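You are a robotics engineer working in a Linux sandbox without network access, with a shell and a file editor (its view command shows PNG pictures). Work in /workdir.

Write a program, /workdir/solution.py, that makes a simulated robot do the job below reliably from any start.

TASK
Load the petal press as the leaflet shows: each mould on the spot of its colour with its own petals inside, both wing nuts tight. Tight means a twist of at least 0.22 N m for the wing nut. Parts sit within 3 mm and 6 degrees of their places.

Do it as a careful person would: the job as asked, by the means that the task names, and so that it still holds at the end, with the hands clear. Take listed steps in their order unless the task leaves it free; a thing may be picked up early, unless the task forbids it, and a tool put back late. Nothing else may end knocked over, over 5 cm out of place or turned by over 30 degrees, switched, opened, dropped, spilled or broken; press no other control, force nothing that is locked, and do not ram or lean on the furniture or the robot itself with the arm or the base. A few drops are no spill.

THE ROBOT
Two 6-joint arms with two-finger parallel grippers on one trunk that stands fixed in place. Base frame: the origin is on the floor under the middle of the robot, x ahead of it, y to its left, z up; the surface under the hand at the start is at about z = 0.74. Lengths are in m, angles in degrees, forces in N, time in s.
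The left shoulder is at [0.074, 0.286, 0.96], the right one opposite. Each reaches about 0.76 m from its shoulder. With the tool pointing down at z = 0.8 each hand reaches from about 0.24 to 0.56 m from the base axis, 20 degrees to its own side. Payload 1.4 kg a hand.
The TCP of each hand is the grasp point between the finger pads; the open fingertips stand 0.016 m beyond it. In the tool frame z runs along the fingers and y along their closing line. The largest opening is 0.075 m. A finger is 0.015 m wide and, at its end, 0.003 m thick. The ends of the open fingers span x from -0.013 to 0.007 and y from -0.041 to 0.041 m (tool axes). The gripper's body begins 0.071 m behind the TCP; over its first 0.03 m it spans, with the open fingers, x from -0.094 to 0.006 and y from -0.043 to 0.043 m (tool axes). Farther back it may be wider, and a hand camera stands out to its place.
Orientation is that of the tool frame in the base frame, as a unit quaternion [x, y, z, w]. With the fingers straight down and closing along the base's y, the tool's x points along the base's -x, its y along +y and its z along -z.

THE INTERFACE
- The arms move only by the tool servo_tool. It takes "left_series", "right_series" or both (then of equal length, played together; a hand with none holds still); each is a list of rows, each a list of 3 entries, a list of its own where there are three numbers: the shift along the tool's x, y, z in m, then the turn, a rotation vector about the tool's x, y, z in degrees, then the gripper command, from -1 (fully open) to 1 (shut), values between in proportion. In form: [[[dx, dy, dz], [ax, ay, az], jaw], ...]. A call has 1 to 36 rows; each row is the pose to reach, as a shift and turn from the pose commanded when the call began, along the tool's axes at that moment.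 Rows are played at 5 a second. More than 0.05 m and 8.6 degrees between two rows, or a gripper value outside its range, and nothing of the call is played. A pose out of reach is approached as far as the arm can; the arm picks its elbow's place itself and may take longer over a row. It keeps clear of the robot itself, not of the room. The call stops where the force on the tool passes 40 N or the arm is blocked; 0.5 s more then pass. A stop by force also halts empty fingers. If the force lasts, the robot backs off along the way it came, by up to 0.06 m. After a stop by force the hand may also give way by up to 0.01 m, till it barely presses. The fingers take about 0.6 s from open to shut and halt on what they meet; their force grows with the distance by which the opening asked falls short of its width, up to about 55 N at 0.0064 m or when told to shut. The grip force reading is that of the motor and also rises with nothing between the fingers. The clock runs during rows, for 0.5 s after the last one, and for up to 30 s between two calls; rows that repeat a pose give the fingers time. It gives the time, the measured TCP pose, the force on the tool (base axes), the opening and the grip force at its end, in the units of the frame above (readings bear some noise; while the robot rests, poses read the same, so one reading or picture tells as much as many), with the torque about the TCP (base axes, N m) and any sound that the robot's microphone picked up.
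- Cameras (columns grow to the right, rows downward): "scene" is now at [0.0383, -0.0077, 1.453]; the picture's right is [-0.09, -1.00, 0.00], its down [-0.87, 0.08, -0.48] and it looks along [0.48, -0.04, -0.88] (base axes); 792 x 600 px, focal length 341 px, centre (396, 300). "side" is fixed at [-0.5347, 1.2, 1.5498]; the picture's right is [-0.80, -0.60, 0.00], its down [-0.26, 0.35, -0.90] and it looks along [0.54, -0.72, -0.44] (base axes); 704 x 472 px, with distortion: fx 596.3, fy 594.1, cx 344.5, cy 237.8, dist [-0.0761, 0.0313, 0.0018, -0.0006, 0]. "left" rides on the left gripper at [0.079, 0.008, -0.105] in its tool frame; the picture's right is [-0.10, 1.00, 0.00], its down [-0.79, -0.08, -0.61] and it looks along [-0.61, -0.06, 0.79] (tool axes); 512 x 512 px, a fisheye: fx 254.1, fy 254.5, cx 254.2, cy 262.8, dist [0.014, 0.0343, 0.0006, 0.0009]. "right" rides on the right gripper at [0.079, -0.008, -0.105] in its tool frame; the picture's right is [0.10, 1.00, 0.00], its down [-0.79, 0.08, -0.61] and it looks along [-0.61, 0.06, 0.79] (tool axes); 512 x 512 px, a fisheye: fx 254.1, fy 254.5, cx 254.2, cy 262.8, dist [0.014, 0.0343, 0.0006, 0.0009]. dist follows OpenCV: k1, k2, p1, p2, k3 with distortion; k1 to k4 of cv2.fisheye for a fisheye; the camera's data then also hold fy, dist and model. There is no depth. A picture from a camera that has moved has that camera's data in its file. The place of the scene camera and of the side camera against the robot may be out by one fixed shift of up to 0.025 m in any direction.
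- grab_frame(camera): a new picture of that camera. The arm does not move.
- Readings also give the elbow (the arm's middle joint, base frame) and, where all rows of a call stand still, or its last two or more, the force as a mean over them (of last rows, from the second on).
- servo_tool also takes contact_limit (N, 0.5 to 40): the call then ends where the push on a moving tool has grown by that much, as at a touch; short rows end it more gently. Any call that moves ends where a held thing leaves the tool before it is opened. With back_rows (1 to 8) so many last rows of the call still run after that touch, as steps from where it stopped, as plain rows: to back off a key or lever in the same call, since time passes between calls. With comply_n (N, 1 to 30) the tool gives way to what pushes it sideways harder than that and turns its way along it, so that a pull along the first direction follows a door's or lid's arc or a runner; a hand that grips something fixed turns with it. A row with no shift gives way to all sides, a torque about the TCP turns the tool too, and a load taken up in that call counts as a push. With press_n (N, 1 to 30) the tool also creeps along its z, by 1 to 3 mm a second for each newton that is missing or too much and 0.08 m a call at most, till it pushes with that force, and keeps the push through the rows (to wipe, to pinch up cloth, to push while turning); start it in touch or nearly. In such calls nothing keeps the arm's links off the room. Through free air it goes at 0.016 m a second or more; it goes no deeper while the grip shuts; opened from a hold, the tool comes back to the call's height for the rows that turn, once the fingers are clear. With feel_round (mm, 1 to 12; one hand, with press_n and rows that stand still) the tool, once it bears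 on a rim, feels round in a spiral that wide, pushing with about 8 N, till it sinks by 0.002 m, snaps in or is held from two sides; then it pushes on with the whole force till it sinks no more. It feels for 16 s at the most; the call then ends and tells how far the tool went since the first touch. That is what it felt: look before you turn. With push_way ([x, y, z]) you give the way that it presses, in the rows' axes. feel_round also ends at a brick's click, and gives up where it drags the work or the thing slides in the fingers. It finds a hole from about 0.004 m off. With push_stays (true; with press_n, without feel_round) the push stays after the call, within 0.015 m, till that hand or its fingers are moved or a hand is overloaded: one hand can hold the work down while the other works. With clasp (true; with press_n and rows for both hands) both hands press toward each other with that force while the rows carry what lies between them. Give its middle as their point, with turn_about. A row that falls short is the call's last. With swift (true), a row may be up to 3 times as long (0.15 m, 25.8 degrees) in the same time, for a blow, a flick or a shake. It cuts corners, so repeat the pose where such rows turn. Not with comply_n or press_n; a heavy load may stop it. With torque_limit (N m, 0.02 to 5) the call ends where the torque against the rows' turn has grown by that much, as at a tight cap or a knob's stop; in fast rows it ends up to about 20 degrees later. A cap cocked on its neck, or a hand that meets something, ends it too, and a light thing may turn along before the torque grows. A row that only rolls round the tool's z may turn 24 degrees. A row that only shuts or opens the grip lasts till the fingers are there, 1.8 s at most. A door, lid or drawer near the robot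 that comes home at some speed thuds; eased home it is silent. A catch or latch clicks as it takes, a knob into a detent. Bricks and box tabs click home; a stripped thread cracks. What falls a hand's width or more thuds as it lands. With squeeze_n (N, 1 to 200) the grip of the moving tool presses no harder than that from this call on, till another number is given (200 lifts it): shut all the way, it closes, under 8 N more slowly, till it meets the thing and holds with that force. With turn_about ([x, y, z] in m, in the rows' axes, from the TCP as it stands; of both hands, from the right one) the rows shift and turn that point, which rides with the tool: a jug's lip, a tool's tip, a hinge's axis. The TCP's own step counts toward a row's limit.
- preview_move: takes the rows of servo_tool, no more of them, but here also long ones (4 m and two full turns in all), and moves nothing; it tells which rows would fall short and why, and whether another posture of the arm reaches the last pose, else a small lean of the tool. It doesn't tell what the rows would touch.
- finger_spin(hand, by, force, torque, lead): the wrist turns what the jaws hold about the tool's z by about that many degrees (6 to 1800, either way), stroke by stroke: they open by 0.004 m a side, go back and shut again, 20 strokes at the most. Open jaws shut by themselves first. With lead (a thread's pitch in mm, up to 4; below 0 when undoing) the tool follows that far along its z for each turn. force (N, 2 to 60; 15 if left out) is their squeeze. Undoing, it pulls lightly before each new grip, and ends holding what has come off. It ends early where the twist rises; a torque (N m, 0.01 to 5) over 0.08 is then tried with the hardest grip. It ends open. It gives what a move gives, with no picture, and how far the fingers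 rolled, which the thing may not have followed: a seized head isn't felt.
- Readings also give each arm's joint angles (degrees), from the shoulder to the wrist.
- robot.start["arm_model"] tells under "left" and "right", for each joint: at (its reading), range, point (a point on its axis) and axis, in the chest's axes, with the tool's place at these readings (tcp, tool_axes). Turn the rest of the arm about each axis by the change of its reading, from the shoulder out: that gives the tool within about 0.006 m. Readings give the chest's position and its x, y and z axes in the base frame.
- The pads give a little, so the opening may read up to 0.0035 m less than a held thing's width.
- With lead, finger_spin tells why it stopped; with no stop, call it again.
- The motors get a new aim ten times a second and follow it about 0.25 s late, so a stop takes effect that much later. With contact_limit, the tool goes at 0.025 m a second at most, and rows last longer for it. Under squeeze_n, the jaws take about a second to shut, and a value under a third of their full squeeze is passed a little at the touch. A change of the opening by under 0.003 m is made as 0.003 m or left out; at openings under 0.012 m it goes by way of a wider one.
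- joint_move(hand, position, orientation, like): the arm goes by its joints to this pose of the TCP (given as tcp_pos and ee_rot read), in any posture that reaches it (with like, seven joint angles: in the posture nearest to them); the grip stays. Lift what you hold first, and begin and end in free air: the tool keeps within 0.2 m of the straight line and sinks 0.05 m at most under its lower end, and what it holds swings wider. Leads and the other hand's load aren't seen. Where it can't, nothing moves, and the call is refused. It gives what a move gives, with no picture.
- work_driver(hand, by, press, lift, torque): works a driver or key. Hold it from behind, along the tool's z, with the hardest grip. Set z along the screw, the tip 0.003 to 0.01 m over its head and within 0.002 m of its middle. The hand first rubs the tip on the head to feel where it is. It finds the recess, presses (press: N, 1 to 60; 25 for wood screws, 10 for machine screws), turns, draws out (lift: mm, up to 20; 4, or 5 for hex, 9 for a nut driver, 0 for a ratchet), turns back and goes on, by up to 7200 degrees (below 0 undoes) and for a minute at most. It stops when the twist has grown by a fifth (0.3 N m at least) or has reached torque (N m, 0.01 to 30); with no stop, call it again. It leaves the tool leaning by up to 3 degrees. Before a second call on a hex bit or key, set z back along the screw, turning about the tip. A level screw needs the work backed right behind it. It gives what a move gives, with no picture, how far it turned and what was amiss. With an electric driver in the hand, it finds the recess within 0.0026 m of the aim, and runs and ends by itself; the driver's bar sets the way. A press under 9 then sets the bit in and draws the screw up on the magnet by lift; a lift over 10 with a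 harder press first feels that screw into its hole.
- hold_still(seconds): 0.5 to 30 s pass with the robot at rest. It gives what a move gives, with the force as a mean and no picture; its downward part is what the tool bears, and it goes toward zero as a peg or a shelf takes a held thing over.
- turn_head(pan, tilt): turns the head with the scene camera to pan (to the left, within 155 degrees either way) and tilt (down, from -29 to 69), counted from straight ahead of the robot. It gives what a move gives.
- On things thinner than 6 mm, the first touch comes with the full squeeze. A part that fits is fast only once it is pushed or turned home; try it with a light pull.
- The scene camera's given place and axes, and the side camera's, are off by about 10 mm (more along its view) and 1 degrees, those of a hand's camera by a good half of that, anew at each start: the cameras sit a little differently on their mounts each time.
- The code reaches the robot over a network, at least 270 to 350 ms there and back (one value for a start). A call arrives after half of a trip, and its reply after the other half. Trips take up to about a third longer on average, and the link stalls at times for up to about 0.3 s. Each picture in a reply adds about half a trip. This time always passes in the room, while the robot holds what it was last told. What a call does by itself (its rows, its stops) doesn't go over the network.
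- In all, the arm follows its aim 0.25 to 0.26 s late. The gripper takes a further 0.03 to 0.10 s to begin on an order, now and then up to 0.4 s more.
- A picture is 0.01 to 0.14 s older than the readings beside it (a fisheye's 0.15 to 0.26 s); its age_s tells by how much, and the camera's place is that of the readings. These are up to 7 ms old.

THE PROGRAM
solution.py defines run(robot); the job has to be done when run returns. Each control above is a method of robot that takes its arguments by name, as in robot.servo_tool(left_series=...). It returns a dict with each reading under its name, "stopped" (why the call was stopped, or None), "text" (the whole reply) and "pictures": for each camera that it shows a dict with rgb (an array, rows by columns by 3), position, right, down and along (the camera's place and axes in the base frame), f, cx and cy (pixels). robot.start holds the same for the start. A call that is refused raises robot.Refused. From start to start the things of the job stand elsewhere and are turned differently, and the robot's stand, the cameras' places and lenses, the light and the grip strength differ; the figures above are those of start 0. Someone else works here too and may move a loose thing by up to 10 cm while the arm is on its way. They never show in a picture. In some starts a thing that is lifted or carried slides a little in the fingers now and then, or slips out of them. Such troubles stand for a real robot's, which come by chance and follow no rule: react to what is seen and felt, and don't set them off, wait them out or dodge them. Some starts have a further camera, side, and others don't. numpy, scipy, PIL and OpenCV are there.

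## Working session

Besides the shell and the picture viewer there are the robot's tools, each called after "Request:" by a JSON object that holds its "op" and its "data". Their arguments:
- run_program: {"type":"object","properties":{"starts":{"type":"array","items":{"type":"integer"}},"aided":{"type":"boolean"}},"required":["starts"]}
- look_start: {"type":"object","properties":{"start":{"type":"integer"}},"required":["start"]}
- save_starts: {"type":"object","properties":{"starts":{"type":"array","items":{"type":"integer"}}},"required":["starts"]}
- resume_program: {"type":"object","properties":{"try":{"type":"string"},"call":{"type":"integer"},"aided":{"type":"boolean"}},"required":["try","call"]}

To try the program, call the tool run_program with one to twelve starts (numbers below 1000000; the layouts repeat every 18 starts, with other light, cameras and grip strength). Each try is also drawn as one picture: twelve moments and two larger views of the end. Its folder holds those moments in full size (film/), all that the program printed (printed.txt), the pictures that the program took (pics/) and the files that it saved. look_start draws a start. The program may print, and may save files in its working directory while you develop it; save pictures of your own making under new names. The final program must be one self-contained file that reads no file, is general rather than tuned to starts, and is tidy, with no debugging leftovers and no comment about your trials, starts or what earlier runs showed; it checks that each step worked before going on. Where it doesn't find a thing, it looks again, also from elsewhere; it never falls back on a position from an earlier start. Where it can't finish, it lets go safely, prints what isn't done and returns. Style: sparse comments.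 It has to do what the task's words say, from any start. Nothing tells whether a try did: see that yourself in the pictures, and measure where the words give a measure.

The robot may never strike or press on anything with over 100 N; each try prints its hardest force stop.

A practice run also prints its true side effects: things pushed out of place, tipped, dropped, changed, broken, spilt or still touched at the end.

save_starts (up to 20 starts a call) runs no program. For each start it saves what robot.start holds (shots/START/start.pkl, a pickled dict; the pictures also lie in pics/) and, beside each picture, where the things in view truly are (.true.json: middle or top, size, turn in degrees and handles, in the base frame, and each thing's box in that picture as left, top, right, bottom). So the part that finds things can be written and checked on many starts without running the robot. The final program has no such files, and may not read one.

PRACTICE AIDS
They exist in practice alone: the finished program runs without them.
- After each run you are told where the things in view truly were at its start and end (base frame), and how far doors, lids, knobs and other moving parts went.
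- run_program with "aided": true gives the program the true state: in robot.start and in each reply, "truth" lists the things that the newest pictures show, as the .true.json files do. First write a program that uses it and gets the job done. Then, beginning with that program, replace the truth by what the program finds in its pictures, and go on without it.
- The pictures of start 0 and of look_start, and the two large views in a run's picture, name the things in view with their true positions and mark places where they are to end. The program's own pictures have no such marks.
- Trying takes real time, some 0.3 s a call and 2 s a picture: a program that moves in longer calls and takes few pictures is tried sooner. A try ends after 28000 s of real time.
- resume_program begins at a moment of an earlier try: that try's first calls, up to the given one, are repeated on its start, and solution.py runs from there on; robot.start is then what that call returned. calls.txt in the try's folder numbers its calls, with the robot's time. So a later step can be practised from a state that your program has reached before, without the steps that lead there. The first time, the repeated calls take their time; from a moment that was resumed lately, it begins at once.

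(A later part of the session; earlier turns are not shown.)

View /workdir/a.png

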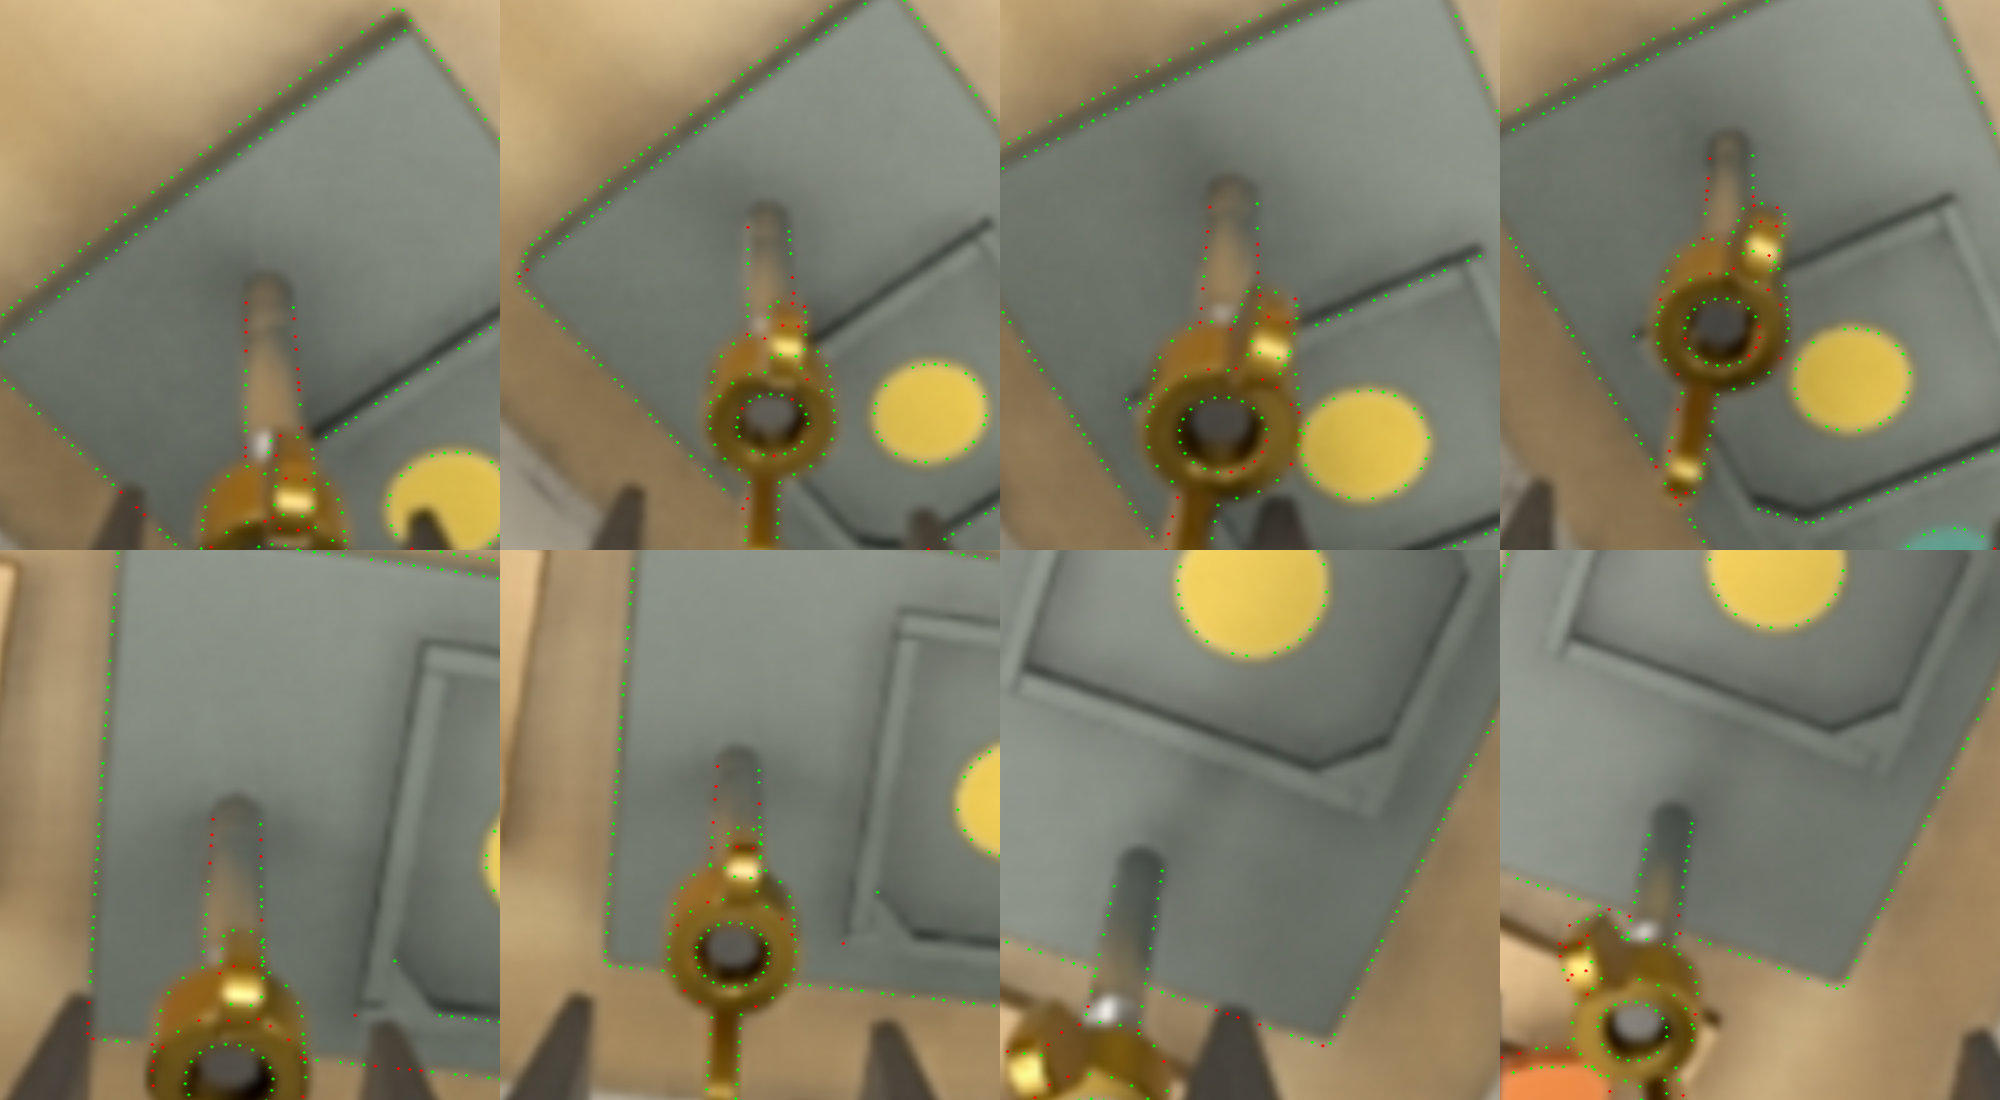

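```bash
cd /workdir && ls && cat build.sh && wc -l src/* && cat src/devhead.py src/kin.py src/cam.py src/shape.py
```

```text
a.png
a1.png
a2.png
a3.png
an1.py
an10.py
an11.py
an12.py
an13.py
an14.py
an15.py
an16.py
an17.py
an18.py
an19.py
an2.py
an3.py
an4.py
an5.py
an6.py
an7.py
an8.py
an9.py
b.png
build.sh
c.png
dev.py
kinerr.pkl
lay.py
lv.py
m1.png
mont.py
mounts.pkl
off.py
par.pkl
par0.pkl
parA.pkl
pics
res.pkl
res0.pkl
resA.pkl
runs
shots
solution.py
src
start0
sumstarts.py
t1.py
t2.py
t3.py
t4.py
#!/bin/bash
cd /workdir/src
M="kin.py cam.py shape.py view.py parts.py world.py find.py arm.py bench.py plan.py job.py"
cat devhead.py $M snap.py devtail.py "$@" > ../solution.py
python -c "import ast;ast.parse(open('/workdir/solution.py').read())"
  154 src/arm.py
  150 src/bench.py
   38 src/cam.py
    2 src/devhead.py
   32 src/devtail.py
  154 src/find.py
  263 src/job.py
  146 src/kin.py
  105 src/parts.py
  165 src/plan.py
   45 src/probe1.py
   66 src/probe2.py
   34 src/probe3.py
   45 src/probe4.py
   96 src/shape.py
   19 src/snap.py
  199 src/view.py
  139 src/world.py
  108 src/x1.py
 1960 total
import os
os.environ['OPENBLAS_NUM_THREADS']='1'
import math

import cv2
import numpy as np
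from scipy.spatial import ConvexHull
from scipy.spatial.transform import Rotation

MM = 0.001
DEG = math.pi / 180
TABLE = 0.74
UP = np.array([0.0, 0.0, 1.0])
DOWN = np.diag([-1.0, 1.0, -1.0])


# ---------------------------------------------------------------- geometry

def rot(v):
    return cv2.Rodrigues(np.array(v, float).reshape(3))[0]


def rotvec(R):
    return Rotation.from_matrix(R).as_rotvec()


def rot_axis(k, a):
    a = np.asarray(a, float)
    R = np.zeros(a.shape + (3, 3))
    i, j = (k + 1) % 3, (k + 2) % 3
    R[..., k, k] = 1
    R[..., i, i] = R[..., j, j] = np.cos(a)
    R[..., j, i] = np.sin(a)
    R[..., i, j] = -R[..., j, i]
    return R


def pose(R=np.eye(3), p=(0, 0, 0)):
    p = np.asarray(p, float)
    T = np.zeros(np.broadcast_shapes(R.shape[:-2], p.shape[:-1]) + (4, 4))
    T[..., :3, :3], T[..., :3, 3], T[..., 3, 3] = R, p, 1
    return T


def flat(x, y, z, yaw=0.0):
    return pose(rot_axis(2, yaw), (x, y, z))


def inv(T):
    R = np.swapaxes(T[..., :3, :3], -1, -2)
    return pose(R, -(R @ T[..., :3, 3:])[..., 0])


def apply(T, P):
    return np.asarray(P, float) @ T[:3, :3].T + T[:3, 3]


def shifted(T, d):
    T = T.copy()
    T[..., :3, 3] += d
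    return T


def yaw_of(T):
    return math.atan2(T[1, 0] - T[0, 1], T[0, 0] + T[1, 1])


def tilt_of(T):
    return math.acos(np.clip(T[2, 2], -1, 1))


def wrap(a, period=2 * math.pi):
    return (a + period / 2) % period - period / 2


def norm(v):
    return np.linalg.norm(v, axis=-1)


def unit(v):
    return v / np.maximum(norm(v), 1e-12)[..., None]


def twist(x):
    return pose(rot(x[3:6]), x[:3])


def untwist(T):
    return np.r_[T[:3, 3], rotvec(T[:3, :3])]


class Chain:
    """Closed-form kinematics; the left arm's readings are mirrored onto the right arm's convention."""
    HUB, UPPER, FORE, CRANK, WRIST = 0.02, 0.264, 0.245, 0.06, 0.074
    HAND = np.array([0.044, 0.0, 0.1663])
    ALIGN = np.array([[0, 0, 1.0], [0, 1, 0], [-1, 0, 0]])
    LOW = np.radians([-140, -88, 27, -88, -88, -118])
    HIGH = np.radians([140, 118, 175, 88, 88, 118])

    def __init__(self, side):
        self.side = side
        self.root = np.array([0.06, 0.3 * side, 0.96])

    def joints(self, reading):
        q = np.radians(np.array(reading)[[0, 1, 3, 4, 5, 6]] - [0, 0, 0, 0, 90, 0])
        return q * [-self.side, 1, 1, 1, -self.side, -self.side]

    def frames(self, q):
        A = rot_axis(2, q[0])
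        B = A @ rot_axis(1, q[1] + q[2] - math.pi / 2)
        C = B @ rot_axis(1, q[3])
        R = C @ rot_axis(2, -q[4]) @ rot_axis(0, q[5]) @ self.ALIGN
        shoulder = self.root + self.HUB * A[:, 0]
        elbow = shoulder + self.UPPER * (A[:, 0] * math.sin(q[1]) + UP * math.cos(q[1]))
        pitch = elbow + B @ (self.FORE, 0, self.CRANK)
        wrist = pitch + self.WRIST * C[:, 0]
        points = np.array([self.root, shoulder, elbow, pitch, wrist, wrist])
        axes = np.array([UP, A[:, 1], A[:, 1], A[:, 1], -C[:, 2], R[:, 2]])
        return pose(R, wrist + R @ self.HAND), points, axes

    def fk(self, q):
        return self.frames(q)[0]

    def jacobian(self, q):
        T, points, axes = self.frames(q)
        return np.c_[np.cross(axes, T[:3, 3] - points), axes].T

    def ik(self, T):
        """Joint angles for tool poses, and the least margin to a limit (below 0: out of reach)."""
        R = T[..., :3, :3]
        w = T[..., :3, 3] - R @ self.HAND - self.root
        swing = np.arctan2(w[..., 1], w[..., 0])
        M = rot_axis(2, -swing) @ R @ self.ALIGN.T
        pitch = np.arctan2(-M[..., 2, 0], M[..., 0, 0])
        sway = -np.arcsin(np.clip(M[..., 1, 0], -1, 1))
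        roll = np.arctan2(-M[..., 1, 2], M[..., 1, 1])
        r = np.hypot(w[..., 0], w[..., 1]) - self.HUB - self.WRIST * np.cos(pitch)
        h = w[..., 2] + self.WRIST * np.sin(pitch)
        fore = math.hypot(self.FORE, self.CRANK)
        c = (r * r + h * h - self.UPPER ** 2 - fore ** 2) / (2 * self.UPPER * fore)
        bend = np.arccos(np.clip(c, -1, 1))
        lift = np.arctan2(r, h) - np.arctan2(fore * np.sin(bend), self.UPPER + fore * np.cos(bend))
        elbow = bend + math.atan2(self.CRANK, self.FORE)
        q = np.stack([swing, lift, elbow, pitch - lift - elbow + math.pi / 2, sway, roll], -1)
        return q, self.margin(q)

    def margin(self, q):
        return np.minimum(q - self.LOW, self.HIGH - q).min(-1)


class Lens:
    def __init__(self, picture):
        self.f = np.array([picture["f"], picture.get("fy", picture["f"])])
        self.c = np.array([picture["cx"], picture["cy"]]) - 0.5
        self.k = np.array(picture["dist"]) if picture.get("model") == "fisheye" else None
        self.size = np.array(picture["rgb"].shape[1::-1])

    def bent(self, t):
        s = t * t
        return t * (1 + s * (self.k[0] + s * (self.k[1] + s * (self.k[2] + s * self.k[3]))))

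    def project(self, P):
        if self.k is None:
            return P[..., :2] / np.maximum(P[..., 2:], 1e-3) * self.f + self.c
        r = np.sqrt(P[..., 0] ** 2 + P[..., 1] ** 2) + 1e-9
        return P[..., :2] * (self.bent(np.arctan2(r, P[..., 2])) / r)[..., None] * self.f + self.c

    def rays(self, uv):
        xy = (np.asarray(uv, float) - self.c) / self.f
        r = norm(xy)[..., None] + 1e-9
        grid = np.linspace(0, 1.6, 400)
        t = np.arctan(r) if self.k is None else np.interp(r, self.bent(grid), grid)
        return np.concatenate([xy / r * np.sin(t), np.cos(t)], -1)

    def slopes(self, P):
        uv = self.project(P)
        return uv, np.stack([(self.project(P + 1e-6 * e) - uv) * 1e6 for e in np.eye(3)], -1)

    def shows(self, uv, border=4):
        inside = ((uv > border) & (uv < self.size - 1 - border)).all(-1)
        return inside if self.k is None else inside & (norm((uv - self.c) / self.f) < 1.10)


def camera_pose(picture):
    u, _, vt = np.linalg.svd(np.array([picture["right"], picture["down"], picture["along"]]).T)
    return pose(u @ vt, picture["position"])


# ---------------------------------------------------------------- shapes (built in mm, stored in m)

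PAINTS = {
    "wood": (195, 162, 110), "beech": (212, 168, 108), "slate": (94, 104, 97), "white": (242, 236, 218),
    "blue": (84, 122, 172), "teal": (74, 148, 126), "yellow": (232, 190, 62), "orange": (232, 122, 52),
    "pink": (243, 152, 162), "purple": (178, 136, 202), "red": (182, 58, 66), "black": (54, 53, 50),
    "hole": (35, 32, 25), "steel": (175, 170, 158), "brass": (145, 100, 28),
}
PAINT = {name: i for i, name in enumerate(PAINTS)}
COLOURS = np.array(list(PAINTS.values()), np.float32)
SHINY = np.isin(np.arange(len(PAINTS)), [PAINT["steel"], PAINT["brass"]])


def circle(r, x=0.0, y=0.0, n=20):
    a = np.arange(n) * 2 * math.pi / n
    r = r * 2 / (1 + math.cos(math.pi / n))
    return np.c_[x + r * np.cos(a), y + r * np.sin(a)]


def rectangle(x0, x1, y0, y1):
    return np.array([(x0, y0), (x1, y0), (x1, y1), (x0, y1)], float)


def mirrored(half):
    half = np.array(half, float)
    return np.r_[half, half[half[:, 0] > 0][::-1] * (-1, 1)]


def at(outline, z):
    return np.c_[outline, np.full(len(outline), float(z))]


def prism(outline, z0, z1):
    return np.r_[at(outline, z0), at(outline, z1)]


class Shape:
    """Convex solids and printed marks, with samples along every edge that a camera can see."""
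    STEP, PLANES = 2.0 * MM, 24

    def __init__(self):
        self.solids, self.rows = [], []

    def line(self, a, b, sides, paints, smooth):
        n = max(1, round(norm(b - a) / self.STEP))
        for t in (np.arange(n) + 0.5) / n:
            self.rows.append(np.r_[a + t * (b - a), unit(b - a), *sides[0], *sides[1], paints, smooth])

    def solid(self, points, paint, seen=True):
        V = np.array(points, float) * MM
        hull = ConvexHull(V)
        E = hull.equations
        faces = E[np.sort(np.unique(E.round(4) + 0.0, axis=0, return_index=True)[1])]
        self.solids.append((faces, V[hull.vertices], PAINT[paint]))
        for i, near in enumerate(hull.neighbors if seen else ()):
            for k, j in enumerate(near):
                fold = E[i, :3] @ E[j, :3]
                if j > i and fold < 0.9995:
                    a, b = V[np.delete(hull.simplices[i], k)]
                    sides = []
                    for f, g in ((E[i], E[j]), (E[j], E[i])):
                        inward = unit(f[:3] * fold - g[:3])
                        span = ((V[abs(V @ f[:3] + f[3]) < 1e-6] - a) @ inward).max()
                        sides.append((f[:3], inward * span))
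                    self.line(a, b, sides, (PAINT[paint],) * 2, fold > 0.85)
        return self

    def mark(self, outline, z, paint, ground, up=1):
        V = at(outline, z) * MM
        for a, b in zip(V, np.roll(V, -1, 0)):
            inward = np.cross(UP, unit(b - a)) * 10 * MM
            self.line(a, b, [(up * UP, inward), (up * UP, -inward)], (PAINT[paint], PAINT[ground]), False)
        return self

    def done(self):
        size = max(self.PLANES, *(len(s[0]) for s in self.solids))
        self.planes = np.array([np.resize(s[0], (size, 4)) for s in self.solids])
        self.paints = np.array([s[2] for s in self.solids])
        self.centres = np.array([(s[1].min(0) + s[1].max(0)) / 2 for s in self.solids])
        self.radii = np.array([norm(s[1] - c).max() for s, c in zip(self.solids, self.centres)])
        self.corners = np.concatenate([s[1] for s in self.solids])
        self.middle = (self.corners.min(0) + self.corners.max(0)) / 2
        self.radius = norm(self.corners - self.middle).max()
        rows = np.array(self.rows).reshape(-1, 21)
        keep = np.ones(len(rows), bool)
        for n, s in ((rows[:, 6:9], rows[:, 9:12]), (rows[:, 12:15], rows[:, 15:18])):
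            keep &= self.gap(rows[:, :3] + 0.1 * MM * (n + unit(s))) > 0
        self.rows = rows[keep]
        self.rank = np.arange(len(self.rows)) * 0.618034 % 1
        return self

    def gap(self, P):
        """A lower bound on the distance of points from the shape, negative inside it."""
        return np.min([(P @ s[0][:, :3].T + s[0][:, 3]).max(-1) for s in self.solids], 0)
```

```bash
cd /workdir && cat src/view.py src/parts.py
```

```text
def shade(normal):
    return 0.62 + 0.38 * np.clip(normal[:, 2:], -0.3, 1)


def sample(image, uv):
    flat_uv = np.ascontiguousarray(uv, np.float32).reshape(len(uv), -1, 2)
    out = cv2.remap(image, flat_uv, None, cv2.INTER_LINEAR, borderMode=cv2.BORDER_REPLICATE)
    return out.reshape(uv.shape[:-1] + image.shape[2:])


def cast(eye, points, things):
    """First solid on each ray from the eye: its range as a share of the point's, its paint and its normal."""
    d = points - eye
    n = len(d)
    reach, paint, normal = np.full(n, np.inf), np.full(n, PAINT["wood"]), np.tile(UP, (n, 1))
    centres = np.concatenate([apply(T, s.centres) for s, T in things]) - eye
    radii = np.concatenate([s.radii for s, _ in things])
    along = unit(d) @ centres.T
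    ray, solid = np.nonzero(((centres ** 2).sum(1) - along ** 2 < radii ** 2) & (along > -radii))
    if not len(ray):
        return reach, paint, normal
    N = np.concatenate([s.planes[..., :3] @ T[:3, :3].T for s, T in things]).astype(np.float32)
    height = np.concatenate([s.planes @ np.r_[apply(inv(T), eye), 1] for s, T in things]).astype(np.float32)
    rate = (N[solid] @ d[ray, :, None].astype(np.float32))[..., 0] + np.float32(1e-12)
    t = -height[solid] / rate
    enter = np.where(rate < 0, t, 0)
    face, first = enter.argmax(1), enter.max(1)
    hits = np.nonzero((first > 0) & (first < np.where(rate > 0, t, np.inf).min(1)))[0]
    hits = hits[np.argsort(-first[hits])]
    reach[ray[hits]] = first[hits]
    paint[ray[hits]] = np.concatenate([s.paints for s, _ in things])[solid[hits]]
    normal[ray[hits]] = N[solid[hits], face[hits]]
    return reach, paint, normal


class Edges:
    """Visible edge samples: owner, place and direction on the owner, and a filter matched to the colour step."""

    def __init__(self, **fields):
        self.__dict__.update(fields)

    def __len__(self):
        return len(self.owner)

    def __getitem__(self, keep):
        return Edges(**{k: v[keep] for k, v in self.__dict__.items()})


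class View:
    def __init__(self, picture):
        self.lens = Lens(picture)
        self.pose = camera_pose(picture)
        self.image = cv2.GaussianBlur(picture["rgb"].astype(np.float32), (0, 0), 0.6)
        self.balance()

    def balance(self):
        """Scales the colours so that the table top has its standard colour."""
        w, h = self.lens.size
        uv = np.stack(np.meshgrid(np.arange(4, w, 6), np.arange(4, h, 6)), -1).reshape(-1, 2)
        c = self.image[uv[:, 1], uv[:, 0]] + 1
        P = self.on_plane(uv, TABLE)
        rg, gb = np.log(c[:, 0] / c[:, 1]), np.log(c[:, 1] / c[:, 2])
        wood = (c[:, 0] > 80) & (rg > 0.04) & (rg < 0.4) & (gb > 0.18) & (gb < 0.75)
        wood &= (abs(P[:, 0] - 0.45) < 0.25) & (abs(P[:, 1]) < 0.8)
        if wood.sum() > 30:
            self.image *= COLOURS[PAINT["wood"]] / np.median(c[wood], 0)

    def pixels(self, P):
        return self.lens.project(apply(inv(self.pose), P))

    def on_plane(self, uv, z):
        d = self.lens.rays(uv) @ self.pose[:3, :3].T
        return self.pose[:3, 3] + d * (z - self.pose[2, 3]) / np.minimum(d[..., 2:], -1e-3)

    def edges(self, things, others=(), spacing=4.0):
        eye = self.pose[:3, 3]
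        parts = []
        for i, (shape, T) in enumerate(things):
            rows = shape.rows
            sight = apply(inv(T), eye) - rows[:, :3]
            scale = self.lens.f[0] / norm(sight)
            sight = unit(sight)
            one, two = (rows[:, 6:9] * sight).sum(1) > 0, (rows[:, 12:15] * sight).sum(1) > 0
            across = np.cross(rows[:, 3:6], sight)
            dense = shape.STEP * scale * norm(across) / spacing
            keep = np.where(rows[:, 20] > 0, one ^ two, one | two) & (shape.rank < dense)
            rows, one, two = rows[keep], one[keep], two[keep]
            across = unit(across[keep]) * scale[keep, None]
            rows[~one, 6:20] = rows[~one][:, [*range(12, 18), *range(6, 12), 19, 18]]
            width, width2 = (rows[:, 9:12] * across).sum(1), (rows[:, 15:18] * across).sum(1)
            both = one & two
            thin = np.where(both, np.minimum(abs(width), abs(width2)), abs(width)) < 2.5
            thin &= rows[:, 20] == 0
            D = rows[:, 3:6] * np.sign(width)[:, None]
            N1, N2 = rows[:, 6:9] @ T[:3, :3].T, rows[:, 12:15] @ T[:3, :3].T
            part = np.c_[np.full(len(rows), i), rows[:, :3], D, apply(T, rows[:, :3]), N1, N2, rows[:, 18:20],
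                         both, thin]
            parts.append(part[~(both & thin)])
        A = np.concatenate(parts)
        A = A[self.lens.shows(self.pixels(A[:, 7:10])) & (A[:, 9] > TABLE - 3 * MM)]
        P, N1, N2, both = A[:, 7:10], A[:, 10:13], A[:, 13:16], A[:, 18] > 0
        reach, behind, normal = cast(eye, P + 0.3 * MM * unit(N1 + N2), [*things, *others])
        inner, outer = A[:, 16].astype(int), np.where(both, A[:, 17], behind).astype(int)
        a, b = COLOURS[inner] * shade(N1), COLOURS[outer] * shade(np.where(both[:, None], N2, normal))
        spread = 900 * np.eye(3) + 0.04 * (a[:, :, None] * a[:, None] + b[:, :, None] * b[:, None])
        match = np.linalg.solve(spread, (b - a)[..., None])[..., 0]
        match /= np.maximum((match * (b - a)).sum(1), 1e-9)[:, None]
        shiny = SHINY[inner] | SHINY[outer]
        foot = ~both & (N2[:, 2] < -0.7) & ((P[:, 2] < TABLE + 2 * MM) | (reach < 1.02))
        weight = np.where(A[:, 19] > 0, 0.4, 1) * np.where(foot, 0.4, 1) * np.where(inner == outer, 0.6, 1)
        light, dark = a.sum(1) ** 2, b.sum(1) ** 2
        found = Edges(glare=0.25 * (light - dark) / (light + dark) * ~shiny,
                      owner=A[:, 0].astype(int), P=A[:, 1:4], D=A[:, 4:7], match=match.astype(np.float32),
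                      shiny=shiny, weight=weight, inner=inner, outer=outer)
        return found[(reach > 1) & (shiny | (norm(b - a) > 25))]

    def place(self, edges, poses):
        """World points, pixels, image normals, and the shift along each normal per unit of world shift."""
        T = np.asarray(poses)[edges.owner]
        P = np.einsum("nij,nj->ni", T[:, :3, :3], edges.P) + T[:, :3, 3]
        uv, J = self.lens.slopes(apply(inv(self.pose), P))
        J = J @ self.pose[:3, :3].T
        t = unit(np.einsum("nij,nj->ni", J, np.einsum("nij,nj->ni", T[:, :3, :3], edges.D)))
        return P, uv, np.c_[t[:, 1], -t[:, 0]], J

    def response(self, edges, uv, normal, span):
        """How much the picture looks like each expected step, every half pixel along its normal."""
        s = np.arange(-span - 1, span + 1.01, 0.5)
        c = sample(self.image, uv[:, None] + s[None, :, None] * normal[:, None])
        step = c[:, 4:] - c[:, :-4]
        r = 1.5 * (step @ edges.match[:, :, None])[..., 0]
        r[edges.shiny] = norm(step[edges.shiny]) / 70
        return s[2:-2], r

    def peaks(self, edges, uv, normal, span, count=4):
        s, r = self.response(edges, uv, normal, span)
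        a, b, c = r[:, :-4], r[:, 2:-2], r[:, 4:]
        top = (b > r[:, 1:-3]) & (b >= r[:, 3:-1]) & (b > 0.2)
        where = s[2:-2] + np.clip(0.5 * (a - c) / np.minimum(a - 2 * b + c, -1e-6), -0.5, 0.5)
        where -= edges.glare[:, None]
        strength = np.where(top, np.minimum(b, 0.8) / 0.8, 0)
        best = np.argsort(-strength * (1 - 0.3 * abs(where) / span), 1)[:, :count]
        return np.take_along_axis(where, best, 1), np.take_along_axis(strength, best, 1)

    def contrast(self, edges, uv, normal, gap=1.8):
        """How well each sample fits at pixels uv (trials x samples x 2), from 0 to 1."""
        step = sample(self.image, uv + gap * normal) - sample(self.image, uv - gap * normal)
        r = np.einsum("hnc,nc->hn", step, edges.match)
        r[:, edges.shiny] = norm(step[:, edges.shiny]) / 70
        return np.clip(r, 0, 0.8) / 0.8

    def sweep(self, edges, poses, about, trials, gap=1.8):
        """Mean fit for each small trial twist of the things about a point."""
        P, uv, normal, J = self.place(edges, poses)
        G = np.concatenate([J, np.cross((P - about)[:, None], J)], 2).astype(np.float32)
        moved = uv.astype(np.float32) + (trials.astype(np.float32) @ G.reshape(-1, 6).T).reshape(len(trials), -1, 2)
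        return self.contrast(edges, moved, normal.astype(np.float32), gap) @ edges.weight / edges.weight.sum()

    def fit(self, edges, model, links, info, x, windows=(3, 2, 1.4, 1, 0.8, 0.7)):
        """Robust edge fit. model(x) gives the camera's and the things' poses, links their twists per unit of x."""
        for stage in (windows[:3], windows[3:]):
            self.pose, poses = model(x)
            P, uv, normal, J = self.place(edges, poses)
            where, strength = self.peaks(edges, uv, normal, 2 * stage[0] + 1)
            g = np.einsum("ni,nij->nj", normal, J)
            G = np.c_[g, np.cross(P - self.pose[:3, 3], g)]
            groups = []
            for i in np.unique(edges.owner):
                B = links[i + 1].copy()
                B[:3] += np.cross(B[3:].T, self.pose[:3, 3] - poses[i][:3, 3]).T
                groups.append((edges.owner == i, B - links[0]))
            moved = np.zeros(len(edges))
            for window in stage:
                like = strength * np.exp(-0.5 * ((where - moved[:, None]) / window) ** 2)
                total = like.sum(1) + 1e-9
                target = (like * where).sum(1) / total
                w = edges.weight * total / (total + 0.25) / max(window, 0.8) ** 2
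                H, b = info.copy(), -info @ x
                for m, B in groups:
                    GW = G[m].T * w[m]
                    H += B.T @ (GW @ G[m]) @ B
                    b += B.T @ (GW @ target[m])
                step = np.linalg.solve(H, b)
                for m, B in groups:
                    moved[m] = G[m] @ (B @ step)
            x = x + step
        self.pose = model(x)[0]
        return x, H, (strength * (abs(where - moved[:, None]) < 1.0)).max(1) > 0.35


def grid(*axes):
    return np.stack(np.meshgrid(*axes, indexing="ij"), -1).reshape(-1, len(axes))


def span(limit, step):
    n = int(math.ceil(limit / step - 0.3))
    return np.arange(-n, n + 1) * step


# ---------------------------------------------------------------- the kit

PAIRS = {"white": "pink", "blue": "red", "teal": "orange", "yellow": "purple"}
PETALS = {
    "pink": mirrored([(2.7, -21), (6.8, -9.5), (10.6, 3.6), (12, 13.6), (9.3, 19.6), (4.5, 21)]),
    "red": mirrored([(2.5, -17.5), (12, -6), (15.5, 4.5), (12.8, 12.5), (5, 17.5)]),
    "orange": mirrored([(2.2, -13.5), (11.5, -4), (17, 5.5), (14.8, 10.5), (6, 13.5)]),
    "purple": mirrored([(3, -21.5), (7, -13), (8.5, -3), (7.3, 6), (4.5, 14.5), (1, 21.5)]),
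}
HOLLOW = {"pink": 0.0, "red": 1.5, "orange": 1.5, "purple": 0.5}
MOULD = mirrored([(22, -27), (22, 18), (13, 27)])
PLATE, RIB, PITCH, STUD, STUD_TOP = 15.4, 5.0, 49.6, 124.2, 84.0
HEIGHT = {"base": PLATE, "lower": 15.5, "petal": 7.0, "lid": 14.0, "sleeve": 34.0, "bar": 14.0, "washer": 6.0,
          "nut": 11.0}


def base_shape():
    s = Shape().solid(prism(rectangle(-145, 145, -41.9, 41.9), 0, PLATE), "slate")
    for k, colour in enumerate(PAIRS):
        x = PITCH * (k - 1.5)
        s.mark(circle(10.9, x, 0, 32), PLATE, colour, "slate").mark(circle(4, x, -37), PLATE, colour, "slate")
        for g in (1, -1):
            s.solid(prism([(x + g * 22.8, 27.7), (x + g * 14.5, 27.7), (x + g * 22.8, 19.4)], PLATE, PLATE + RIB),
                    "slate")
    for x in PITCH * np.arange(-2, 3):
        s.solid(prism(rectangle(x - 2, x + 2, -27.7, 27.7), PLATE, PLATE + RIB), "slate")
    for g in (1, -1):
        s.solid(prism(rectangle(-101.2, 101.2, g * 27.7, g * 31.6), PLATE, PLATE + RIB), "slate")
        s.solid(prism(circle(3.55, g * STUD, 0, 16), PLATE, STUD_TOP), "steel")
    return s.done()


def lower_shape(colour):
    s = Shape().solid(prism(MOULD, 0, HEIGHT["lower"]), colour)
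    for x in (15.5, -15.5):
        s.solid(np.r_[prism(circle(2, x, -19.5, 10), HEIGHT["lower"], 24.2), at(circle(0.6, x, -19.5, 10), 26.4)],
                "steel")
    return s.done()


def lid_shape(colour):
    top, petal = HEIGHT["lid"], PAIRS[colour]
    s = Shape().solid(prism(MOULD, 0, top), colour)
    s.mark(0.6 * (PETALS[petal] + (0, HOLLOW[petal] + 5)), top, petal, colour)
    for x in (15.5, -15.5):
        s.mark(circle(2.4, x, -19.5, 12), top, "hole", colour)
    return s.done()


def petal_shape(colour):
    return Shape().solid(prism(PETALS[colour], 0, HEIGHT["petal"]), colour).done()


def ring_shape(radius, height, paint, bore=4.85):
    return Shape().solid(prism(circle(radius), 0, height), paint).mark(circle(bore), height, "hole", paint)


def bar_shape():
    s = Shape().solid(prism(rectangle(-142.2, 142.2, -16, 16), 0, HEIGHT["bar"]), "beech")
    for x in (STUD, -STUD):
        s.mark(circle(4.85, x), HEIGHT["bar"], "hole", "beech")
    return s.done()


def nut_shape():
    s = ring_shape(8, HEIGHT["nut"], "brass", 4.6)
    wing = [(7.5, 3), (15.5, 7), (18.8, 15), (18.3, 19.5), (15.5, 21.5), (12.5, 19.5), (7.5, 11)]
    for g in (1, -1):
        s.solid([(g * x, y, z) for x, z in wing for y in (-1.8, 1.8)], "brass")
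    return s.done()


def board_shape():
    s = Shape().solid(prism(rectangle(-104, 104, -27, 27), 0, 6), "beech")
    for x in (-78, -26, 26, 78):
        s.solid(prism(rectangle(x - 5, x + 5, -10, 10), 6, 16), "beech", False)
    return s.done()


TIP, FRONT, BACK = 16.0, 6.0, -7.9


def finger_section(depth, side, grow=0.0, count=2):
    inner = np.interp(depth, (0, 26.8, 60, 85), (-0.5, 0.65, 2.8, 2.8)) - grow
    outer = np.interp(depth, (0, 26.8, 60, 85), (1.56, 6.5, 20.4, 34)) + grow
    return [(x, side * y, TIP - depth + grow * (depth == 0)) for y in (inner, outer)
            for x in np.linspace(FRONT + grow, BACK - 0.9 * depth - grow, count)]


def finger_shape(side, grow=0.0):
    s = Shape()
    for a, b in ((0, 26.8), (26.8, 60), (60, 85)):
        s.solid(finger_section(a, side, grow) + finger_section(b, side, grow), "black", b < 85 and not grow)
    r = s.done().rows
    inner, front = (r[:, 7] * side < -0.9) | (r[:, 13] * side < -0.9), r[:, 0] > (FRONT - 0.1) * MM
    keep = (front & ~inner & (r[:, 2] > (TIP - 52) * MM)) | (~front & inner & (r[:, 2] > (TIP - 40) * MM))
    s.rows, s.rank = r[keep], s.rank[keep]
    return s


def palm_shape():
    s = Shape().solid(prism(rectangle(-94, 10, -55, 55), -110, -60), "black", False)
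    return s.solid(prism(circle(36, -44, 0, 12), -230, -100), "black", False).done()
```

```bash
cd /workdir && cat src/world.py src/find.py
```

```text
# ---------------------------------------------------------------- what is where: one Kalman filter

def lever(link, start, end):
    link = link.copy()
    link[:3] += np.cross(link[3:].T, end - start).T
    return link


def sigmas(xy, z, tilt, yaw):
    return np.array([xy * MM, xy * MM, z * MM, tilt * DEG, tilt * DEG, yaw * DEG])


class Body:
    """A rigid thing whose pose is estimated against its parent: the room, the press or a hand."""

    def __init__(self, world, name, kind=None, shape=None, paint=None):
        self.world, self.name, self.kind, self.shape, self.paint = world, name, kind, shape, paint
        self.at = world.claim(self, 6)
        self.parent, self.local = None, np.eye(4)
        self.known = self.sure = False
        self.seen, self.support = 0, 0.0

    def put(self, T, sigma, parent=None):
        self.local = T if parent is None else inv(parent.pose()) @ T
        self.parent, self.known = parent, True
        self.world.reset(self.at, sigma)

    def pose(self, x=None):
        T = self.local if x is None else self.local @ twist(x[self.at])
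        return T if self.parent is None else self.parent.pose(x) @ T

    def link(self):
        T = self.pose()
        if self.parent is None:
            L = np.zeros((6, len(self.world.P)))
        else:
            L = lever(self.parent.link(), self.parent.pose()[:3, 3], T[:3, 3])
        L[:3, self.at[:3]] = L[3:, self.at[3:]] = T[:3, :3]
        return L

    def absorb(self, x):
        self.local = self.local @ twist(x[self.at])

    def missed(self):
        return self.seen >= 12 and self.support < 0.42


class World:
    NOISE = 3.0

    def __init__(self):
        self.nodes, self.P = [], np.zeros((0, 0))

    def claim(self, node, size):
        self.nodes.append(node)
        self.P = np.pad(self.P, (0, size))
        index = np.arange(len(self.P) - size, len(self.P))
        self.reset(index, 1e-5)
        return index

    def reset(self, index, sigma):
        self.fade(index, 0.0, sigma)

    def fade(self, index, keep, sigma):
        self.P[index] *= keep
        self.P[:, index] *= keep
        self.P[index, index] += (1 - keep ** 2) * np.square(sigma)

    def loosen(self, index, sigma):
        self.P[index, index] += np.square(sigma)

    def absorb(self, x, P):
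        for node in self.nodes:
            node.absorb(x)
        self.P = (P + P.T) / 2


class Match:
    """Brings the modelled edges onto one picture; x is the correction of the world found so far."""

    def __init__(self, world, view, camera, bodies, screens=()):
        self.world, self.view, self.camera, self.bodies, self.screens = world, view, camera, bodies, screens
        self.x = np.zeros(len(world.P))
        self.P = world.P.copy()

    def model(self, x, bodies):
        return self.camera.pose(x), [b.pose(x) for b in bodies]

    def edges(self, bodies, spacing):
        self.view.pose = self.camera.pose(self.x)
        others = [(b.shape, b.pose(self.x)) for b in self.bodies if b not in bodies]
        others += [(shape, node.pose(self.x)) for shape, node in self.screens if node not in bodies]
        return self.view.edges([(b.shape, b.pose(self.x)) for b in bodies], others, spacing)

    def search(self, bodies, spacing, least=1.2, rounds=4):
        """Tries a grid along the most uncertain directions, as long as these shift the edges by pixels."""
        for _ in range(rounds):
            edges = self.edges(bodies, spacing)
            if len(edges) < 8:
                return
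            plain = (edges.inner != edges.outer) & ~edges.shiny
            edges = edges[plain] if plain.sum() > 40 else edges
            edges = edges[::len(edges) // 160 + 1]
            eye, poses = self.model(self.x, bodies)
            P, uv, normal, J = self.view.place(edges, poses)
            eye, own = eye[:3, 3], self.camera.link()
            links = np.array([lever(b.link(), T[:3, 3], eye) - own for b, T in zip(bodies, poses)])
            G = (np.concatenate([J, np.cross((P - eye)[:, None], J)], 2) @ links[edges.owner]).reshape(-1, len(self.x))
            root = np.linalg.cholesky(self.P)
            M = G @ root
            size, way = np.linalg.eigh(M.T @ M / len(edges))
            size, way = np.sqrt(size[-3:]), root @ way[:, -3:]
            if size[-1] < least:
                return
            step = max(1.5, (np.prod(6.5 * size + 2) / 2500) ** (1 / 3))
            trials = grid(*[span(3.2, step / s) for s in size])
            moved = (uv + (trials @ (G @ way).T).reshape(len(trials), -1, 2)).astype(np.float32)
            fits = self.view.contrast(edges, moved, normal.astype(np.float32), max(1.8, 0.9 * step))
            score = fits @ edges.weight / edges.weight.sum() - 0.006 * (trials ** 2).sum(1)
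            self.x = self.x + way @ trials[score.argmax()]
            self.P = self.P - way * (size ** 2 / (size ** 2 + (0.65 * step) ** 2)) @ way.T

    def fit(self, bodies, spacing=4.0, windows=(3, 2, 1.4, 1, 0.8, 0.7)):
        """Returns the share of the edge samples that the picture confirms."""
        edges = self.edges(bodies, spacing)
        for b in bodies:
            b.seen, b.support = 0, 0.0
        if len(edges) < 6:
            return 0.0
        links = [node.link() for node in (self.camera, *bodies)]
        self.x, H, good = self.view.fit(edges, lambda x: self.model(x, bodies), links,
                                        np.linalg.inv(self.world.P) * World.NOISE, self.x, windows)
        self.P = np.linalg.inv(H) * World.NOISE
        for i in np.unique(edges.owner):
            mine = edges.owner == i
            bodies[i].seen, bodies[i].support = mine.sum(), np.average(good[mine], weights=edges.weight[mine])
        return np.average(good, weights=edges.weight)


# ---------------------------------------------------------------- finding parts anywhere on the table

CELL = 2 * MM
CORNER = np.array([0.12, -0.78])
CELLS = (330, 730)


def cell_of(P):
    index = np.clip(np.rint((P[..., :2] - CORNER) / CELL).astype(int), 0, np.array(CELLS) - 1)
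    return index[..., 0], index[..., 1]


def hue(colour):
    c = np.log(np.asarray(colour, np.float32) + 8)
    return c[..., 0] - c[..., 1], c[..., 1] - c[..., 2], c[..., 0] * 0.4 + c[..., 1] * 0.6


def disc(radius):
    return cv2.getStructuringElement(cv2.MORPH_ELLIPSE, (2 * round(radius / CELL) + 1,) * 2)


def opened(mask, radius):
    return cv2.morphologyEx(mask.astype(np.uint8), cv2.MORPH_OPEN, disc(radius)) > 0


def distance_from(mask):
    return cv2.distanceTransform((~mask).astype(np.uint8), cv2.DIST_L2, 5) * CELL


def probes(body):
    """Groups of (points on the part in mm, paint, weight) that tell it from its surroundings; the first is central."""
    centre, paint = np.zeros((1, 2)), body.paint
    rim = np.r_[MOULD, (MOULD + np.roll(MOULD, 1, 0)) / 2]
    if body.kind == "base":
        spots = [(centre + (PITCH * (k - 1.5), 0), colour, 0.2) for k, colour in enumerate(PAIRS)]
        return [(centre, paint, 0.0), (grid((-136, -110, -50, 0, 50, 110, 136), (-35, 35)), paint, 1), *spots]
    if body.kind == "bar":
        return [(centre + (STUD, 0), "hole", 0.5), (centre - (STUD, 0), "hole", 0.5),
                (grid((-136, -110, -70, -25, 25, 70, 110, 136), (-8, 8)), "wood", 1)]
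    if body.kind == "lid":
        return [(centre, paint, -0.3), (rim * 0.75, paint, 1), (rim * 1.4, paint, -0.7), (centre, PAIRS[paint], 0.3)]
    if body.kind == "lower":
        return [(centre, paint, 0.1), (rim * 0.75, paint, 1), (rim * 1.4, paint, -0.7),
                (circle(4, 0, 3, 4), PAIRS[paint], -1)]
    if body.kind == "petal":
        return [(centre, paint, 0.1), (PETALS[paint] * 0.8, paint, 1), (PETALS[paint] * 1.5, paint, -0.7)]
    inside, outside = {"sleeve": (5, 27), "washer": (8, 19), "nut": (6, 27)}[body.kind]
    return [(centre, paint, 0.0), (circle(inside, n=8), paint, 1), (circle(outside, n=12), paint, -1),
            (circle(outside, n=12), "wood", 0.3)]


class Top:
    """A picture laid flat on the table."""
    LEVEL = TABLE + 12 * MM

    def __init__(self, view):
        self.view, self.eye, self.maps = view, view.pose[:3, 3].copy(), {}
        P = at(grid(*map(np.arange, CELLS)) * CELL + CORNER, self.LEVEL).reshape(*CELLS, 3)
        uv = view.lens.project(apply(inv(view.pose), P).astype(np.float32))
        self.shown = view.lens.shows(uv)
        self.hue = hue(sample(view.image, uv))

    def like(self, paint):
        if paint not in self.maps:
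            light = self.hue[2]
            if paint == "hole":
                ring = disc(10 * MM) - np.pad(disc(8 * MM), 1)
                value = cv2.dilate(np.clip((cv2.erode(light, ring) - light) / 0.7, 0, 1), disc(6 * MM))
            elif paint == "black":
                value = np.clip((math.log(105) - light) / 0.3, 0, 1) * (1 - self.like("brass") * (light > math.log(70)))
            else:
                wanted, wood = hue(PAINTS[paint]), hue(PAINTS["wood"])
                apart = math.hypot(wanted[0] - wood[0], wanted[1] - wood[1])
                off = np.hypot(self.hue[0] - wanted[0], self.hue[1] - wanted[1]) / max(0.16, 0.45 * apart)
                dim = (light - wanted[2]) / (0.75 if paint == "brass" else 0.55)
                value = 1 / (1 + np.square(np.square(off)) + np.square(np.square(dim)))
            self.maps[paint] = (value * self.shown).astype(np.float32)
        return self.maps[paint]

    def moved(self, P, z):
        """Points slid along their lines of sight to a height."""
        return self.eye + (P - self.eye) * (z - self.eye[2]) / (P[..., 2:] - self.eye[2])

    def covered(self, things):
        mask = np.zeros(CELLS, np.uint8)
        for shape, T in things:
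            for _, corners, _ in shape.solids:
                outline = np.stack(cell_of(self.moved(apply(T, corners), self.LEVEL))[::-1], -1)
                cv2.fillConvexPoly(mask, cv2.convexHull(outline.astype(np.int32)), 1)
        return mask > 0

    def guesses(self, body, area, count):
        groups = probes(body)
        first = cv2.blur(self.like(groups[0][1]), ({"bar": 11, "lid": 19}.get(body.kind, 7),) * 2) * area
        if body.kind == "bar":
            first *= first >= cv2.dilate(first, disc(10 * MM))
        else:
            first[1::2] = first[:, 1::2] = 0
        seeds = np.argwhere(first > 0.25)
        turns = {"base": 120, "bar": 360, "lid": 12, "lower": 12, "petal": 24}.get(body.kind, 1)
        yaws = np.arange(turns) * 2 * math.pi / turns
        R = rot_axis(2, yaws)[:, :2, :2]
        pad = 140
        flat_seeds = (seeds + pad) @ (CELLS[1] + 2 * pad, 1)
        score = np.zeros((len(seeds), turns), np.float32)
        for points, paint, weight in groups:
            like = np.pad(self.like(paint), pad).ravel()
            for p in (points - groups[0][0]) * MM / CELL:
                offset = np.rint(R @ p).astype(int) @ (CELLS[1] + 2 * pad, 1)
                score += weight / len(points) * like[flat_seeds[:, None] + offset]
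        found = []
        while len(found) < count and score.size and score.max() > 0.25:
            i, k = np.unravel_index(score.argmax(), score.shape)
            xy = seeds[i] * CELL + CORNER - R[k] @ groups[0][0][0] * MM
            found.append((score[i, k] / sum(max(g[2], 0) for g in groups), np.r_[xy, self.LEVEL], yaws[k]))
            score[norm(seeds - seeds[i]) * CELL < 24 * MM] = 0
        return [f for f in found if f[0] > found[0][0] - 0.3]

    def find(self, body, area, others, floors=(TABLE,)):
        """The best match of a part as (score, pose)."""
        best = (0.0, None)
        for colour, P, yaw in self.guesses(body, area & ~self.covered(others), 4):
            for floor in floors:
                x, y, _ = self.moved(P, floor + HEIGHT[body.kind] * MM * (0.5 if body.kind == "sleeve" else 0.8))
                fit, T = best_turn(self.view, body, flat(x, y, floor, yaw), others)
                best = max(best, (0.7 * fit + 0.3 * colour, T), key=lambda b: b[0])
        return best


def snap(view, shape, T, others, reach, swing):
    """Slides and turns a level part until its edges meet the picture's."""
    pixel = norm(view.pose[:3, 3] - T[:3, 3]) / view.lens.f[0]
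    score = 0.0
    for step in (max(1.6 * pixel, reach / 4), 0.6 * pixel):
        edges = view.edges([(shape, T)], others, np.clip(shape.radius / pixel / 9, 1, 10))
        if len(edges) < 10:
            return 0.0, T
        turn = max(step / shape.radius, swing / 4)
        trials = grid(span(reach, step), span(reach, step), [0], [0], [0], span(swing, turn))
        fits = view.sweep(edges, [T], T[:3, 3], trials, max(1.2, 0.9 * step / pixel))
        score, x = fits.max(), trials[fits.argmax()]
        T = pose(rot(x[3:]) @ T[:3, :3], T[:3, 3] + x[:3])
        reach, swing = step, min(swing, turn)
    return score, T


def best_turn(view, body, T, others):
    turns, swing = {"base": (1, 3), "bar": (1, 1.5), "lid": (8, 22), "lower": (8, 22), "petal": (6, 25),
                    "nut": (6, 15)}.get(body.kind, (1, 0))
    period = math.pi if body.kind == "nut" else 2 * math.pi
    return max((snap(view, body.shape, T @ flat(0, 0, 0, period * k / turns), others, 7 * MM, swing * DEG)
                for k in range(turns)), key=lambda s: s[0])
```

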